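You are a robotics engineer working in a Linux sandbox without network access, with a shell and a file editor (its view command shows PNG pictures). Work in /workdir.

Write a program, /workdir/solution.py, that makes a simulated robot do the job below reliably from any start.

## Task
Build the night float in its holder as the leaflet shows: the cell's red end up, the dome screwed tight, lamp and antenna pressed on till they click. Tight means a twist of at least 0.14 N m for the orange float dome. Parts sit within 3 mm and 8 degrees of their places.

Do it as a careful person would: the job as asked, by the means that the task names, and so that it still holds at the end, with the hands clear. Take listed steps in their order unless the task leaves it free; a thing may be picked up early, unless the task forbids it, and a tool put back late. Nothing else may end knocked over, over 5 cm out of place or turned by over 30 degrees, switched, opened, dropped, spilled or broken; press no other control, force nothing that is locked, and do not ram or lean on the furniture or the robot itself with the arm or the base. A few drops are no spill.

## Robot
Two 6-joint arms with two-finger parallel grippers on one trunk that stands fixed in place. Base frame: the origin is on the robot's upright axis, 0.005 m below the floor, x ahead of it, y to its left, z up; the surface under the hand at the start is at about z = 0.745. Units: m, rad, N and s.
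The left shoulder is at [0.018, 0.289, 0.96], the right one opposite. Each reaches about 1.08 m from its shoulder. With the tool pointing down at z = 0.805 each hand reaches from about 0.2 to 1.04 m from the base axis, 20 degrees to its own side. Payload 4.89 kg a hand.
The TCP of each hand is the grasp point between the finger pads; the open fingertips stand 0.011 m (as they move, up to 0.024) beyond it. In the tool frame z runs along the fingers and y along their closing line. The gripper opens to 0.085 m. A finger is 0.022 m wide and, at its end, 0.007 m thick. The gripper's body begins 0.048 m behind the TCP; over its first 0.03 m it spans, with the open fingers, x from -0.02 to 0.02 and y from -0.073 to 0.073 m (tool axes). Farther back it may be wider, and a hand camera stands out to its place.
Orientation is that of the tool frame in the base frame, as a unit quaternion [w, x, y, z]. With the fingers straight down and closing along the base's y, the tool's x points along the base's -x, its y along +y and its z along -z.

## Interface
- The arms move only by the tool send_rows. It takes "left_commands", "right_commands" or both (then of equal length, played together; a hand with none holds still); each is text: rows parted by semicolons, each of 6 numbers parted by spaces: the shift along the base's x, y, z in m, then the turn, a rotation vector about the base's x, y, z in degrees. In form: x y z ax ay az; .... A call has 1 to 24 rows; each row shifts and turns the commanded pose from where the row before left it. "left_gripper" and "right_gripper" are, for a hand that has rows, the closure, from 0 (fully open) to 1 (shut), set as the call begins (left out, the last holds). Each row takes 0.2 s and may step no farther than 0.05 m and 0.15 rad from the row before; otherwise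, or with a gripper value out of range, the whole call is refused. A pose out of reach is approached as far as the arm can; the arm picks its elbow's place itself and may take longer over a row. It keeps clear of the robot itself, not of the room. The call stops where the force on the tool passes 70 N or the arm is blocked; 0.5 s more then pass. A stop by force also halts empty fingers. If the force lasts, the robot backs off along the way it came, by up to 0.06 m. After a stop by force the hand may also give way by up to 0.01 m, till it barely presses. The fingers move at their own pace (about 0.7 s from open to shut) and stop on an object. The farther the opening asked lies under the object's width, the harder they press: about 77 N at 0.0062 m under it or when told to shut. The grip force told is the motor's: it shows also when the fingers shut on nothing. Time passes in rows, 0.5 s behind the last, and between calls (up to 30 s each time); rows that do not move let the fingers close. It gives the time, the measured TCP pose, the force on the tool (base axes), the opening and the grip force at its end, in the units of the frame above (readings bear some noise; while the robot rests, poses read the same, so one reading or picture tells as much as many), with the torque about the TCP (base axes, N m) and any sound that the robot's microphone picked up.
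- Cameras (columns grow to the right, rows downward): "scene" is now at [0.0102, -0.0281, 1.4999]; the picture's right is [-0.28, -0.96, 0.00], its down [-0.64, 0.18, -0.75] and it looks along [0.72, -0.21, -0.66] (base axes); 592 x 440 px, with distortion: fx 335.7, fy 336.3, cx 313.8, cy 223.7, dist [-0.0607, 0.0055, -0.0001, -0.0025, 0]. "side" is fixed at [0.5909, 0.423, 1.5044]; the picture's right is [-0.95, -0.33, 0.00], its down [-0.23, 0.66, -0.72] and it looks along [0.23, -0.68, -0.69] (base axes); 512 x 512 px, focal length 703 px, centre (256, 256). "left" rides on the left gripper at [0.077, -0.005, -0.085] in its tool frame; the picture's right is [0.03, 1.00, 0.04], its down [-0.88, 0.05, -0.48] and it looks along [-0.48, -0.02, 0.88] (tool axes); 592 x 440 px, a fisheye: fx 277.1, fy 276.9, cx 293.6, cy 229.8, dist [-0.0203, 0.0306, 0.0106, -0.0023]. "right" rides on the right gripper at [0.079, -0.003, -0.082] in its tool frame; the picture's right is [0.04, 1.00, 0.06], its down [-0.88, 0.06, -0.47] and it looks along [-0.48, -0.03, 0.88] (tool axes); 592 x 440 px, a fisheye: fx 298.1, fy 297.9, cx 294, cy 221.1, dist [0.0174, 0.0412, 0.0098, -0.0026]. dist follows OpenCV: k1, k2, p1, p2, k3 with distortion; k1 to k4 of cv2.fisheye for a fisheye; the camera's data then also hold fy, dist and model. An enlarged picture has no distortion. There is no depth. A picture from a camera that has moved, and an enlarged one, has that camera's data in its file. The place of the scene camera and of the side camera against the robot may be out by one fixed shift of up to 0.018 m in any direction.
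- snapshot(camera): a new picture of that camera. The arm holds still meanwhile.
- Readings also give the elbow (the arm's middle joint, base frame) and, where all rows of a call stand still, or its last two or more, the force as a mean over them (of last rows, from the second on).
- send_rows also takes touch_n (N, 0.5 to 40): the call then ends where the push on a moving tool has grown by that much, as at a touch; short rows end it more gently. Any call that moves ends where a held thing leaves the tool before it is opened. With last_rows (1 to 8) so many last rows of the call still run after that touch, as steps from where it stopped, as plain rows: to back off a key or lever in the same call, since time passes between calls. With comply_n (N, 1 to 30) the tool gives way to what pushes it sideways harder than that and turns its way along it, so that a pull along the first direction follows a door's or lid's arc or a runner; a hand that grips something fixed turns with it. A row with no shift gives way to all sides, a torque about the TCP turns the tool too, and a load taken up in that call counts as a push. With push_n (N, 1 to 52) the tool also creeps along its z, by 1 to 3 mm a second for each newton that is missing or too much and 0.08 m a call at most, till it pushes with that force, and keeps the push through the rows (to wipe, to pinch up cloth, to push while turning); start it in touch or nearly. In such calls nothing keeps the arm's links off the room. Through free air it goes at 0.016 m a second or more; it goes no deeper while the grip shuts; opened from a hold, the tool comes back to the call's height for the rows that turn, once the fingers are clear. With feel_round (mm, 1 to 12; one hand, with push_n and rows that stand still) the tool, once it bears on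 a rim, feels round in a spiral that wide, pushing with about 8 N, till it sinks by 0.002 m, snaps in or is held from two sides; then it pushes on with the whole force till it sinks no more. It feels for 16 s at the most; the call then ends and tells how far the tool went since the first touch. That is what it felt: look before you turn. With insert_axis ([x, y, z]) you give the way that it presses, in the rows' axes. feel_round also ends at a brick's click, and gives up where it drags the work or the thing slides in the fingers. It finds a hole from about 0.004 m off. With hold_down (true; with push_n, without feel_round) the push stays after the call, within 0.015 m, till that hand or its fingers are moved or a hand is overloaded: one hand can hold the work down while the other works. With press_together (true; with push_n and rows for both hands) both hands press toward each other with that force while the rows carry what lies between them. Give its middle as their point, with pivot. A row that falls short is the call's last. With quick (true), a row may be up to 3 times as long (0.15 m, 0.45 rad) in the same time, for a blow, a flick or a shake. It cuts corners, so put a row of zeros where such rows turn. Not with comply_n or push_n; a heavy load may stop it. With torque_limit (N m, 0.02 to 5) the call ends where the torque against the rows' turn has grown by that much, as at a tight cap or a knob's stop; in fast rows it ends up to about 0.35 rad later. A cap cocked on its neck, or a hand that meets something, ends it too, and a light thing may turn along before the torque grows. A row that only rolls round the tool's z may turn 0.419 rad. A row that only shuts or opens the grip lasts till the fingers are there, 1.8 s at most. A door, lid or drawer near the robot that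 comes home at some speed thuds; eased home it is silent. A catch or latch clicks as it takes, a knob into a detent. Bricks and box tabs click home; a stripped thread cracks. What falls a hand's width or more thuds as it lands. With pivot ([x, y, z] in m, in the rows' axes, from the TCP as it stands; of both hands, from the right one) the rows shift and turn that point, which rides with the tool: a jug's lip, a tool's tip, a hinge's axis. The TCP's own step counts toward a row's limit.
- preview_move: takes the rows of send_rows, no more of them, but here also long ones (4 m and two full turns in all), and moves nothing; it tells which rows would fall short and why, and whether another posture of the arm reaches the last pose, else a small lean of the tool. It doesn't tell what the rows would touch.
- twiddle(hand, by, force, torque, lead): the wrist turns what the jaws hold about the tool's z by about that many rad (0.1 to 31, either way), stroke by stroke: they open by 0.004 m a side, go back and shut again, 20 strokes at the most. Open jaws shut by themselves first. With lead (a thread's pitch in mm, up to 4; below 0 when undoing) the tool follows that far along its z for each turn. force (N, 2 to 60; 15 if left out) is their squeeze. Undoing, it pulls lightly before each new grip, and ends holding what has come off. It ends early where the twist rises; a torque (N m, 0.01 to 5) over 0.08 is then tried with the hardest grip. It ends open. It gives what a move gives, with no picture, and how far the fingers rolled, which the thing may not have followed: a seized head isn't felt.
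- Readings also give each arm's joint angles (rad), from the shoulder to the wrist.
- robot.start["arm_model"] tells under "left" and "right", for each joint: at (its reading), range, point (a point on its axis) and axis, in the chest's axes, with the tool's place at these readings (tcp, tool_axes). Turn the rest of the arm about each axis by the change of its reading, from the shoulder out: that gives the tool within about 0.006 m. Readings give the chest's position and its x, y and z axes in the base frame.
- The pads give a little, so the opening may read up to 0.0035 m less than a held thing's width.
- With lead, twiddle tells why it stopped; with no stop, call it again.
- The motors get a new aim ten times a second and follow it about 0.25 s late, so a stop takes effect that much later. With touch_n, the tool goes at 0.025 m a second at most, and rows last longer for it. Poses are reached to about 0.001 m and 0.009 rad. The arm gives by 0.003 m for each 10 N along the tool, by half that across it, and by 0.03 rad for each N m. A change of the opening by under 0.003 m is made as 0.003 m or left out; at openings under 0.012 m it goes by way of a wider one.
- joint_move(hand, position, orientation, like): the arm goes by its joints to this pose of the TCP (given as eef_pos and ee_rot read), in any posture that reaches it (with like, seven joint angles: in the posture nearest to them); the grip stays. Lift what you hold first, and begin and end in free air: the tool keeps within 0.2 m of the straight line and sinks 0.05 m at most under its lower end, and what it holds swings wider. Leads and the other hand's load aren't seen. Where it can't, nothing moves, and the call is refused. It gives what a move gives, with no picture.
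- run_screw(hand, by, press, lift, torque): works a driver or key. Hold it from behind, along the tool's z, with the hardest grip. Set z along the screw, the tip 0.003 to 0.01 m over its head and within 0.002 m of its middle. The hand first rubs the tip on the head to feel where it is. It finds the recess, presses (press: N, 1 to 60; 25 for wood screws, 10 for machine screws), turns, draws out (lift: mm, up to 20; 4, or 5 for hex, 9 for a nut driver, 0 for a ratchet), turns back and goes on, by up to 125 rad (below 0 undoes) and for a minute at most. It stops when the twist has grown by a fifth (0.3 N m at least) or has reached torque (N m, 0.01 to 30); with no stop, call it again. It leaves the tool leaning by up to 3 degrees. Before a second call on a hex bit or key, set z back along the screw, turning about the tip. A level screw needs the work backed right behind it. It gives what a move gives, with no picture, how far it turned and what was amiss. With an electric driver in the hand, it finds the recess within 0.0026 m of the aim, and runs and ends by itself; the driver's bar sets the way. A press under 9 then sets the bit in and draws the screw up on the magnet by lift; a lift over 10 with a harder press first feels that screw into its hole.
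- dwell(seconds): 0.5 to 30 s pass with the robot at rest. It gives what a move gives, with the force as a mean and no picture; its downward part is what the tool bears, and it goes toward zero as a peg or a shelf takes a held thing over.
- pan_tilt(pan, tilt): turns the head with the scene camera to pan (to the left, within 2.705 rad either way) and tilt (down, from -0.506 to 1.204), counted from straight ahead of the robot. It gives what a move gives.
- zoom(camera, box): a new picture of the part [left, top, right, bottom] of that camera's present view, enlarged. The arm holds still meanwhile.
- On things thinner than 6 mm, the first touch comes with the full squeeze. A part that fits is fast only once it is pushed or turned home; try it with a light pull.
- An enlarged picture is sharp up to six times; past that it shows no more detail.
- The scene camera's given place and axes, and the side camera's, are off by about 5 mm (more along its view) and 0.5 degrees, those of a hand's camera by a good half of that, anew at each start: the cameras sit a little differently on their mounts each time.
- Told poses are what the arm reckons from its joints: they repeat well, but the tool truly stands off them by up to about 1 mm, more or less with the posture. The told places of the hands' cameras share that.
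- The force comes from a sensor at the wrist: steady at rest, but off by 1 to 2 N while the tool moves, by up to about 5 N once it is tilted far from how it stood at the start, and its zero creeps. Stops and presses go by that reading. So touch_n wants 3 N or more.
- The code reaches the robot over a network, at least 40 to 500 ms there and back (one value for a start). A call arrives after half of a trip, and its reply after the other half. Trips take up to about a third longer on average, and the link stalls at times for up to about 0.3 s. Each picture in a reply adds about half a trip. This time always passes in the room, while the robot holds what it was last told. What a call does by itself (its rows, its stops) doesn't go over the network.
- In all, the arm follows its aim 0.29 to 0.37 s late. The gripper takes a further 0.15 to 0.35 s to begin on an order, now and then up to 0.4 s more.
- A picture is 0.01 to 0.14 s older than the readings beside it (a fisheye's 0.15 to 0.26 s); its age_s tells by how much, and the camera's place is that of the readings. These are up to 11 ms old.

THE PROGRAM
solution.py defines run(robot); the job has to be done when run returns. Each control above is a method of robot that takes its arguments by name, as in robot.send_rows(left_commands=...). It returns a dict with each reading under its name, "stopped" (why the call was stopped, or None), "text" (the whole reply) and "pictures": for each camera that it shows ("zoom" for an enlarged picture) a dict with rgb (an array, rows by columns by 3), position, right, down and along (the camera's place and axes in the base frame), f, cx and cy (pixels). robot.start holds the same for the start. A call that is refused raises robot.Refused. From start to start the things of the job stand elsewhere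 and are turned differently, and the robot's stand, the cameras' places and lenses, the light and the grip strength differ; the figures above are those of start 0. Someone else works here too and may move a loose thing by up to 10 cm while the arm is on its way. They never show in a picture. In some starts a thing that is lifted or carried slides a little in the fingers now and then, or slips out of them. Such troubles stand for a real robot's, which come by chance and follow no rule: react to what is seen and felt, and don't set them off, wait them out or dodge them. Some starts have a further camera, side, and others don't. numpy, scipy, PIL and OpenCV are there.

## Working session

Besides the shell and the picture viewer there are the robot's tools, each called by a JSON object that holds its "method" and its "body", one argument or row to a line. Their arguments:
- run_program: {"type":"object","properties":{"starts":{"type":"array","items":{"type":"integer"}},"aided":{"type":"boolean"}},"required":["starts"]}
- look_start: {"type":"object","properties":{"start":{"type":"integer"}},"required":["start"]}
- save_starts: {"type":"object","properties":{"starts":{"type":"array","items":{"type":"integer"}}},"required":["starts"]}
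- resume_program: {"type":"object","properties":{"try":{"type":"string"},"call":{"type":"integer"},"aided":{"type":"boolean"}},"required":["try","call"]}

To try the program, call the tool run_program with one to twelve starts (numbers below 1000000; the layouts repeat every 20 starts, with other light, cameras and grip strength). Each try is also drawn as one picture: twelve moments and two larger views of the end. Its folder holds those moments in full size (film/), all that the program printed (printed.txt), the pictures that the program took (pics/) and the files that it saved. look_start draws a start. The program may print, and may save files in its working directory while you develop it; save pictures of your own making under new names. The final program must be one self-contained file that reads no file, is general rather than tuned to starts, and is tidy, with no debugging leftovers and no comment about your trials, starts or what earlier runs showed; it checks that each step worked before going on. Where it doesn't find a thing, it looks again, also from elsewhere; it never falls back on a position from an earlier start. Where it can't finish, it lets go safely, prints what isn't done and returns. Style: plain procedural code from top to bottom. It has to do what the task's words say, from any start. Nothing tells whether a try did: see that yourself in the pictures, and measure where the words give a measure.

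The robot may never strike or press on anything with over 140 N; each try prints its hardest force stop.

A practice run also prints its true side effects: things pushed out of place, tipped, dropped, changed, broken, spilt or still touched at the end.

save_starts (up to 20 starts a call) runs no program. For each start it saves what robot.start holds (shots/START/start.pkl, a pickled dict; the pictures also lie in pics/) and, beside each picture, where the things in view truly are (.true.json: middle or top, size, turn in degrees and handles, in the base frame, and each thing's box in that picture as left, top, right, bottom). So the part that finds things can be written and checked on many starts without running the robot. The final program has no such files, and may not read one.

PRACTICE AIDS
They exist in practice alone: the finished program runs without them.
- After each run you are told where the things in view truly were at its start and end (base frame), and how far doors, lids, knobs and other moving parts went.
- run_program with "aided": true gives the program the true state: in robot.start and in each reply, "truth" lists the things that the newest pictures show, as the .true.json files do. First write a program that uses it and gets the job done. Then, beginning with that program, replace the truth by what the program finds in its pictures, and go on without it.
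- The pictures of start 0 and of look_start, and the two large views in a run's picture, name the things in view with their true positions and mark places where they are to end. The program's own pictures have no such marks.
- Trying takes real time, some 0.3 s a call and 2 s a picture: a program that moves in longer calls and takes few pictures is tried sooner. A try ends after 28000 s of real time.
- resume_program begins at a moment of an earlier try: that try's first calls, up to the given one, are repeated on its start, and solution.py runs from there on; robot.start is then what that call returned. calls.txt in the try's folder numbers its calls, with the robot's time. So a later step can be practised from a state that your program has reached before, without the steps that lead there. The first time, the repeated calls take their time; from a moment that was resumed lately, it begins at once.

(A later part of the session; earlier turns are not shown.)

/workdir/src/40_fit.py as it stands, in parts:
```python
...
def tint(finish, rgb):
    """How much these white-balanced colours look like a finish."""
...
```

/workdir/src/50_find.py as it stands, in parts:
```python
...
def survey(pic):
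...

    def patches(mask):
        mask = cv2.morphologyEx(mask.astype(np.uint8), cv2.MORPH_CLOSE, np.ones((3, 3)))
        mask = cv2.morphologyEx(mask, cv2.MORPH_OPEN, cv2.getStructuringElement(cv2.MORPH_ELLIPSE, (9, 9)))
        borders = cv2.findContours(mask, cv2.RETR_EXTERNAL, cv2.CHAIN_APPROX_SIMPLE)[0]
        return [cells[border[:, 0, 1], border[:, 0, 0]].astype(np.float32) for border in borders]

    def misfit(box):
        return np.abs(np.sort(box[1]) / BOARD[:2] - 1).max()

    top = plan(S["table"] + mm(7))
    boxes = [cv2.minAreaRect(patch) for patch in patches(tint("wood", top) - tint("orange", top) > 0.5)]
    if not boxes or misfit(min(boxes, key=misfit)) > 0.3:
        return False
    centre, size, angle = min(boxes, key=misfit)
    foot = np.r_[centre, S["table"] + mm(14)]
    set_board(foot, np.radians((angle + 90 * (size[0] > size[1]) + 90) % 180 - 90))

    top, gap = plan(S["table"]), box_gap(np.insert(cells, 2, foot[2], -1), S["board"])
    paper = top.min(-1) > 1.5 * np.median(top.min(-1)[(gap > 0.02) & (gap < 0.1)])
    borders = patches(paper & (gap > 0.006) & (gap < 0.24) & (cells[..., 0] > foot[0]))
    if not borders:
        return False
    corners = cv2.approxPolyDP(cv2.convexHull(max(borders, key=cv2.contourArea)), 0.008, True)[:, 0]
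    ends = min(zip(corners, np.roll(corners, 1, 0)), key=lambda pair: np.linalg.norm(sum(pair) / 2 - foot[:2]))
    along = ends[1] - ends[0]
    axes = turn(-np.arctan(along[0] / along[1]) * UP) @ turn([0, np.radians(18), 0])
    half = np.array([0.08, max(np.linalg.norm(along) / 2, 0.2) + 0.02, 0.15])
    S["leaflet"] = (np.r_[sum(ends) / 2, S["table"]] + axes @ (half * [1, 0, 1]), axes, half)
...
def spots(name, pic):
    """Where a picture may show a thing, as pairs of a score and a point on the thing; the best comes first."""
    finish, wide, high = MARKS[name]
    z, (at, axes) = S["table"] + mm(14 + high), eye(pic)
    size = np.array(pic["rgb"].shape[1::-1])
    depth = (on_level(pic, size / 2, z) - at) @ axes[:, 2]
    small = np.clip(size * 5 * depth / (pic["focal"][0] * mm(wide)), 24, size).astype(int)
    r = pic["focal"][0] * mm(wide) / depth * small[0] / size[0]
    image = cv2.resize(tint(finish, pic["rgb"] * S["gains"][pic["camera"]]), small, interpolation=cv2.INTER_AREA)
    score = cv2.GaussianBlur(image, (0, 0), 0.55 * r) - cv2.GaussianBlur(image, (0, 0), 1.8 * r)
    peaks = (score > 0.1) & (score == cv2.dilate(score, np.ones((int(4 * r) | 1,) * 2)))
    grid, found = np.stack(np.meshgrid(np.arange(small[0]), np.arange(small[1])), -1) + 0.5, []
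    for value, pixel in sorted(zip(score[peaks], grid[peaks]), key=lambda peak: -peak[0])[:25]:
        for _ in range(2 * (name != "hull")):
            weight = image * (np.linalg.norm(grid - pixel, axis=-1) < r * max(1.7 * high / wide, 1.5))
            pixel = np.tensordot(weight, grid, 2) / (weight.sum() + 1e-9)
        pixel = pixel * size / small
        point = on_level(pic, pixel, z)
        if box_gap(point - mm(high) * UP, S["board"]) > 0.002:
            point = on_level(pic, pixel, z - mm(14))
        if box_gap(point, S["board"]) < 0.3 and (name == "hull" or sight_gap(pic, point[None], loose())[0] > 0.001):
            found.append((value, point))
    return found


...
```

View /workdir/view/t.png

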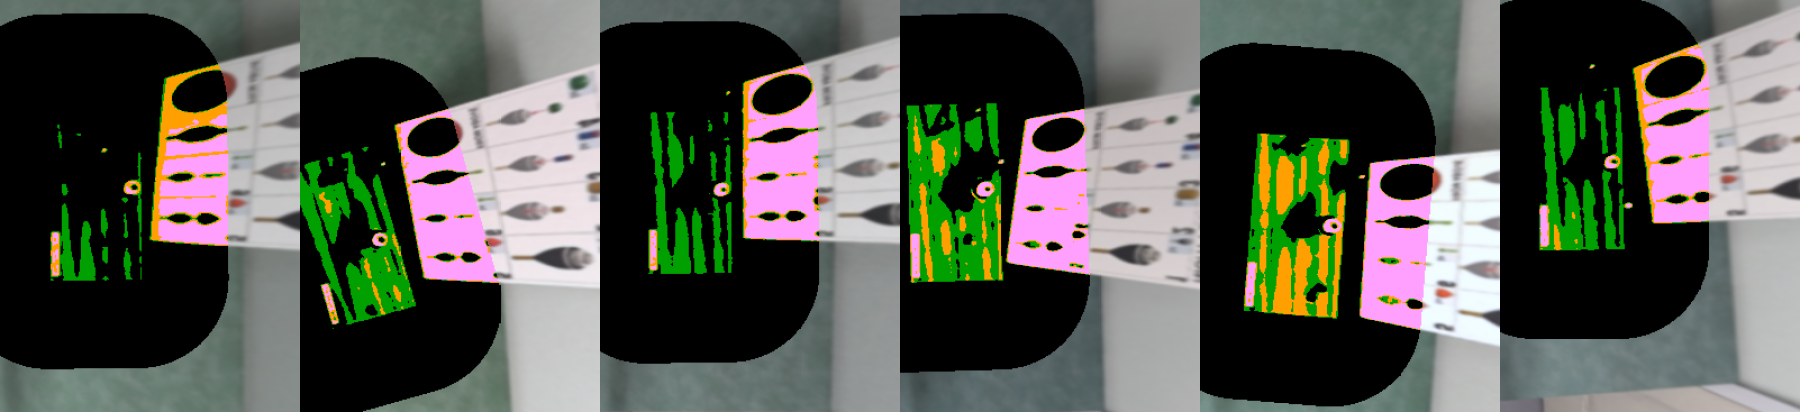

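```bash
cd /workdir && python3 - <<'E'
s=open('/workdir/src/50_find.py').read()
s=s.replace("def patches(mask):","def patches(mask, least):").replace("cv2.MORPH_ELLIPSE, (9, 9)","cv2.MORPH_ELLIPSE, (least, least)")
s=s.replace('tint("orange", top) > 0.5)]','tint("orange", top) > 0.5, 7)]').replace("> 1.5 * np.median","> 1.35 * np.median").replace("(cells[..., 0] > foot[0]))","(cells[..., 0] > foot[0]), 3)")
s=s.replace("    score = cv2.GaussianBlur(image, (0, 0), 0.55 * r) - cv2.GaussianBlur(image, (0, 0), 1.8 * r)\n","    score = cv2.GaussianBlur(image, (0, 0), 0.55 * r, borderType=cv2.BORDER_CONSTANT) - cv2.GaussianBlur(image, (0, 0), 1.8 * r)\n")
open('/workdir/src/50_find.py','w').write(s)
E
python3 dev/s1.py | grep -E "True|False|leaf" | cut -c1-120; cat dev/base0.py dev/e6.py dev/e7.py dev/e8.py; tail -30 runs/011_start0/printed.txt
```

```text
1 True gain [0.92 0.99 1.09] hull err [ -7. -10.   9.] yaw err -0.9 leaf [-10. -11.   8.] 0.4 0.225
   leaf [-1. -2. -0.]
2 True gain [0.95 1.   1.06] hull err [-16. -14.  13.] yaw err -0.4 leaf [-20. -17.  13.] 0.0 0.22
   leaf [ 4.  4. -0.]
3 True gain [1.05 0.97 0.98] hull err [-1.  7.  2.] yaw err -0.4 leaf [0. 8. 2.] 1.1 0.22
   leaf [ 3.  3. -0.]
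4 True gain [0.95 1.   1.06] hull err [-6. -1. -2.] yaw err 0.2 leaf [ 1. -7. -3.] 0.9 0.226
   leaf [ 7. -4. -0.]
5 True gain [1.01 0.98 1.01] hull err [-11.  -6.   6.] yaw err -1.0 leaf [-12. -13.   6.] 0.6 0.22
   leaf [3. 2. 0.]
7 True gain [0.91 1.02 1.09] hull err [-18.   3.  13.] yaw err 0.5 leaf [-14.   7.  13.] 0.9 0.231
   leaf [ 9.  2. -0.]
8 True gain [1.01 0.96 1.03] hull err [-16.  -3.  14.] yaw err 1.0 leaf [-15.   3.  13.] 0.6 0.223
   leaf [ 4.  4. -0.]
14 True gain [0.98 0.97 1.05] hull err [-29.   1.  13.] yaw err -0.8 leaf [-34.   7.  13.] 2.4 0.22
   leaf [-3.  7. -0.]
15 True gain [0.98 1.02 1.  ] hull err [-21.   3.   9.] yaw err 0.0 leaf [-22.   7.   8.] 0.8 0.22
   leaf [ 0.  4. -0.]
17 True gain [0.98 1.   1.03] hull err [ -4. -19.  14.] yaw err -1.2 leaf [ -3. -19.  13.] 1.1 0.22
   leaf [ 2. -1. -0.]
18 True gain [0.98 1.   1.02] hull err [ -8. -15.  -3.] yaw err 0.2 leaf [ -9. -16.  -3.] 0.2 0.22
   leaf [ 0.  5. -0.]
41 True gain [0.97 0.99 1.04] hull err [-25.   5.   9.] yaw err 0.2 leaf [-25.   7.   8.] 0.4 0.224
   leaf [ 2.  1. -0.]
import numpy as np, cv2, pickle, time
from scipy.spatial.transform import Rotation as Rot
np.set_printoptions(precision=4,suppress=True,linewidth=150)
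S={}
DOWN=np.diag([-1.,1,-1])
def rz(d): return Rot.from_euler('z',d,degrees=True).as_matrix()
def ry(d): return Rot.from_euler('y',d,degrees=True).as_matrix()
def rx(d): return Rot.from_euler('x',d,degrees=True).as_matrix()
def note(r):
    if 'left_eef_pos' in r: S['r']=r
    if r.get('truth'):
        for t in r['truth']: S.setdefault('T',{})[t['name'].split()[-1]]=t
    return r
def pose(h):
    r=S['r']; q=r[h+'_ee_rot']
    return np.array(r[h+'_eef_pos']), Rot.from_quat([q[1],q[2],q[3],q[0]]).as_matrix()
def rows(h,rs,grip=None,**kw):
    a={h+'_commands':'; '.join(' '.join('%.5f'%v for v in r) for r in rs)}
    if grip is not None: a[h+'_gripper']=grip
    return note(S['robot'].send_rows(**a,**kw))
def move(h,p=None,R=None,grip=None,step=0.04,tail=0,**kw):
    p0,R0=pose(h)
    d=np.zeros(3) if p is None else np.array(p)-p0
    w=np.zeros(3) if R is None else Rot.from_matrix(R@R0.T).as_rotvec()
    n=int(max(1,np.ceil(np.linalg.norm(d)/step),np.ceil(np.linalg.norm(w)/0.14)))
    rs=[np.r_[d/n,np.degrees(w)/n]]*n+[np.zeros(6)]*tail
    for i in range(0,len(rs),24):
        r=rows(h,rs[i:i+24],grip,**kw)
        if r['stopped']: break
    return r
def still(h,n,grip=None,**kw): return rows(h,[np.zeros(6)]*n,grip,**kw)
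def show(h,tag=''):
    r=S['r']; p,R=pose(h)
    extra=[l for l in r['text'].split('\n') if not l.startswith(('left','right','chest','head','clock'))]
    print(tag,'t',r['clock'],p,'q',r[h+'_ee_rot'],'F',r[h+'_wrist_force'],'T',r[h+'_ft_torque'],'w',r[h+'_gripper_width'],'g',r[h+'_finger_force'],[e[:150] for e in extra])
def project(c,P):
    d=np.atleast_2d(P)-c['position']; x,y,z=d@c['right'],d@c['down'],d@c['along']
    k=c.get('dist'); 
    if c.get('model')=='fisheye':
        r=np.hypot(x,y)+1e-12; t=np.arctan2(r,z); td=t*(1+k[0]*t**2+k[1]*t**4+k[2]*t**6+k[3]*t**8); a,b=x/r*td,y/r*td
    else:
        a,b=x/z,y/z
        if k is not None:
            r2=a*a+b*b; g=1+k[0]*r2+k[1]*r2**2+k[4]*r2**3
            a,b=a*g+2*k[2]*a*b+k[3]*(r2+2*a*a), b*g+k[2]*(r2+2*b*b)+2*k[3]*a*b
    return np.c_[c['cx']+c['f']*a,c['cy']+c.get('fy',c['f'])*b]
LOG=[]
def keep(cam,pic,tag):
    pic=dict(pic); pic['cam']=cam; pic['tag']=tag; pic['read']={k:v for k,v in S['r'].items() if k not in('pictures','text','arm_model')}; pic['T']=dict(S.get('T',{}))
    pickle.dump(pic,open('p%03d.pkl'%len(LOG),'wb')); LOG.append(1); return pic
def snap(cam,tag=''):
    r=note(S['robot'].snapshot(camera=cam)); return keep(cam,r['pictures'][cam],tag)
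def camnow(cam):
    c=dict(S['cams'][cam])
    if cam in('left','right'):
        p0,R0=S['pose0'][cam]; p,R=pose(cam); M=R@R0.T
        c['position']=p+M@(c['position']-p0)
        for k in('right','down','along'): c[k]=M@c[k]
    return c
def zoom(cam,P,half=50,tag=''):
    c=camnow(cam); u,v=project(c,P)[0]; H,W=c['rgb'].shape[:2]
    u=np.clip(u,half,W-half); v=np.clip(v,half,H-half)
    r=note(S['robot'].zoom(camera=cam,box=[int(u-half),int(v-half),int(u+half),int(v+half)])); return keep(cam,r['pictures']['zoom'],tag)
def init(robot):
    S['robot']=robot; note(robot.start)
    if 'r' not in S: note(robot.dwell(seconds=0.5))
    S['cams']=dict(robot.start['pictures'])
    for c in('left','right','scene','side'):
        if c not in S['cams']: S['cams'][c]=snap(c)
    S['pose0']={h:pose(h) for h in('left','right')}
def tip(w): return 0.011+np.sqrt(0.057**2-(w/2-0.0055)**2)-0.0436
def G(w): return float(np.clip(1-w/0.085,0,1))
def settle(h,p,R,grip=None):
    move(h,p,R,grip,tail=1); move(h,p,R,tail=1)
def tr(*names):
    note(S['robot'].snapshot(camera='side'))
    print('    ',' | '.join('%s %s yaw %s tilt %s z %s'%(n,S['T'][n]['centre'],S['T'][n]['yaw'],S['T'][n]['tilt'],S['T'][n]['foot_top_z']) for n in names if n in S['T']))
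def run(robot):
    init(robot); h='right'
    H=np.array([0.7697,-0.1412,0.853])
    for k in range(12):
        still(h,3,G(0.054)); move(h,[H[0],H[1],0.871]);  settle(h,[H[0],H[1],0.871],rz(135)@DOWN)
        still(h,3,G(0.04)); show(h,'grip')
        r=rows(h,[[0,0,0,0,0,-4]]*22,push_n=4,torque_limit=0.08); show(h,'turn'); tr('dome','hull')
        if r['stopped']: break
    zoom('left',H,120)
    still(h,3,G(0.054)); move(h,[H[0],H[1],0.871]);  settle(h,[H[0],H[1],0.871],rz(135)@DOWN)
    still(h,3,G(0.038)); show(h,'grip')
    for k in range(16):
        r=rows(h,[[0,0,0,0,0,-1]]*2+[[0]*6]); print(r['right_ft_torque'],r['left_ft_torque'],r.get('heard'),end=''); tr('dome','hull')
def run(robot):
    init(robot); h='right'
    H=np.array([0.7697,-0.1412,0.853])
    r=rows(h,[[0,0,0,0,0,-1.5]]*22,torque_limit=0.3); show(h,'turn'); tr('dome','hull')
    for k in range(6):
        r=rows(h,[[0,0,0,0,0,-0.5]]+[[0]*6]); print(r['right_ft_torque'],r['left_ft_torque'],r.get('heard'),end=''); tr('dome','hull')
        if r['right_ft_torque'][2]>0.3: break
    still(h,3,G(0.056)); move(h,[H[0],H[1],0.97]); move(h,None,DOWN)
    still('left',4,0); p,R=pose('left'); move('left',p-R[:,2]*0.09); tr('dome','hull','insert','cell','ballast')
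    t=S['T']['antenna']; w=0.0137; low=0.004
    p=np.array(t['centre']); p[2]=0.76+low+tip(w); R=DOWN
    move(h,[p[0],p[1],0.97],R,G(w+0.012)); settle(h,p+[0,0,0.06],R); move(h,p,R,step=0.004,touch_n=5); show(h,' down')
    zoom(h,t['centre'],100)
    still(h,3,G(w-0.003)); show(h,'gripped');still(h,3,1); show(h,'gripped'); zoom(h,t['centre'],100)
    move(h,[p[0],p[1],0.97],R)
    q=np.array([H[0],H[1],0.891+low+tip(w)])
    move(h,q+[0,0,0.05],DOWN); zoom('left',q+[0,0,0.05],80)
    move(h,q+[0,0,0.05],rx(60)@DOWN); zoom('left',q+[0,0,0.05],80);move(h,q+[0,0,0.05],DOWN)
    settle(h,q+[0,0,0.004],DOWN); zoom(h,q-[0,0,0.02],80); zoom('left',q-[0,0,0.03],80)
    move(h,q+[0,0,-0.012],DOWN,step=0.001,touch_n=4); show(h,'in'); tr('antenna','dome')
    for k in range(20):
        r=rows(h,[[0,0,-0.001,0,0,0],[0]*6]); show(h,'p'); tr('antenna','dome')
        if r['right_wrist_force'][2]>45: break
    zoom(h,q-[0,0,0.02],80)
    while S['r']['right_wrist_force'][2]>6:
        rows(h,[[0,0,0.002,0,0,0],[0]*6]); show(h,'u')
    still(h,3,G(w+0.01)); show(h,'open')
    move(h,q+[0,0,0.09],DOWN,tail=1); zoom('left',q-[0,0,0.03],120); tr('antenna','dome','hull')
def run(robot):
    init(robot); h='right'
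    def s(t): r=S['r']; print(t,r['right_eef_pos'],r['right_wrist_force'],r.get('heard'),end=''); tr('insert')
    still(h,3,G(0.02)); s('g')
    for k in range(25):
        r=rows(h,[[0,0,-0.002,0,0,0],[0]*6]); s('p')
        if r['right_wrist_force'][2]>25: break
    while S['r']['right_wrist_force'][2]>5:
        rows(h,[[0,0,0.002,0,0,0],[0]*6]); s('u')
    for k in range(4):
        rows(h,[[0,0,0.002,0,0,0],[0]*6]); s('pull'); tr('hull')
g [0.7709, -0.1412, 0.874] [0.2, -0.2, 0.2] None     insert [0.771, -0.141, 0.858] yaw -137.0 tilt 0 z [0.848, 0.868]
p [0.771, -0.1412, 0.8738] [-0.7, -0.2, 3.4] None     insert [0.771, -0.141, 0.858] yaw -137.0 tilt 0 z [0.848, 0.868]
p [0.7709, -0.1409, 0.8736] [-0.4, -0.3, 7.6] None     insert [0.771, -0.14, 0.858] yaw -137.0 tilt 0 z [0.847, 0.868]
p [0.7714, -0.1409, 0.8735] [-1.3, -0.3, 11.1] None     insert [0.772, -0.14, 0.857] yaw -137.0 tilt 0 z [0.847, 0.867]
p [0.7714, -0.1408, 0.8732] [-0.4, -0.3, 14.0] None     insert [0.772, -0.14, 0.857] yaw -137.0 tilt 1 z [0.847, 0.867]
p [0.7712, -0.1411, 0.8723] [-1.0, -1.2, 16.5] snap     insert [0.772, -0.141, 0.856] yaw -137.0 tilt 0 z [0.846, 0.866]
p [0.7714, -0.1409, 0.8723] [-1.9, -1.6, 20.6] None     insert [0.772, -0.14, 0.856] yaw -137.0 tilt 1 z [0.846, 0.866]
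p [0.7717, -0.1413, 0.8722] [-1.5, -0.6, 23.9] None     insert [0.772, -0.141, 0.856] yaw -136.0 tilt 1 z [0.846, 0.866]
p [0.7721, -0.1412, 0.8721] [-1.0, -1.2, 27.6] None     insert [0.773, -0.141, 0.856] yaw -136.0 tilt 1 z [0.846, 0.866]
u [0.772, -0.1413, 0.8721] [-0.3, -0.7, 24.2] None     insert [0.773, -0.141, 0.856] yaw -136.0 tilt 1 z [0.846, 0.867]
u [0.772, -0.1413, 0.8722] [-0.2, -0.9, 20.0] None     insert [0.773, -0.141, 0.856] yaw -136.0 tilt 1 z [0.846, 0.867]
u [0.7719, -0.1413, 0.8722] [-0.7, -1.3, 17.0] None     insert [0.772, -0.141, 0.856] yaw -136.0 tilt 1 z [0.846, 0.867]
u [0.7719, -0.1412, 0.8723] [-0.6, -1.3, 13.7] None     insert [0.772, -0.141, 0.856] yaw -136.0 tilt 2 z [0.846, 0.867]
u [0.7719, -0.1412, 0.8723] [0.1, -1.3, 9.8] None     insert [0.772, -0.141, 0.856] yaw -136.0 tilt 2 z [0.846, 0.867]
u [0.7718, -0.1412, 0.8724] [0.3, -1.0, 6.0] None     insert [0.772, -0.141, 0.856] yaw -136.0 tilt 2 z [0.846, 0.867]
u [0.7712, -0.1411, 0.8726] [1.7, -1.0, 2.9] None     insert [0.772, -0.14, 0.857] yaw -136.0 tilt 1 z [0.846, 0.867]
pull [0.7708, -0.1411, 0.8733] [1.5, -0.8, -1.4] None     insert [0.771, -0.141, 0.857] yaw -136.0 tilt 1 z [0.847, 0.868]
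     hull [0.77, -0.141, 0.807] yaw -95.0 tilt 1 z [0.76, 0.854]
pull [0.7708, -0.1413, 0.8757] [1.2, -1.1, -1.1] None     insert [0.771, -0.141, 0.86] yaw -136.0 tilt 1 z [0.849, 0.87]
     hull [0.77, -0.141, 0.809] yaw -95.0 tilt 1 z [0.763, 0.856]
pull [0.7709, -0.1414, 0.8777] [1.1, -0.9, -0.8] None     insert [0.772, -0.141, 0.862] yaw -136.0 tilt 1 z [0.851, 0.872]
     hull [0.771, -0.141, 0.811] yaw -95.0 tilt 1 z [0.764, 0.858]
pull [0.7706, -0.141, 0.8798] [1.6, -1.1, -0.4] None     insert [0.771, -0.141, 0.864] yaw -136.0 tilt 1 z [0.853, 0.874]
     hull [0.77, -0.141, 0.813] yaw -95.0 tilt 1 z [0.766, 0.86]
```

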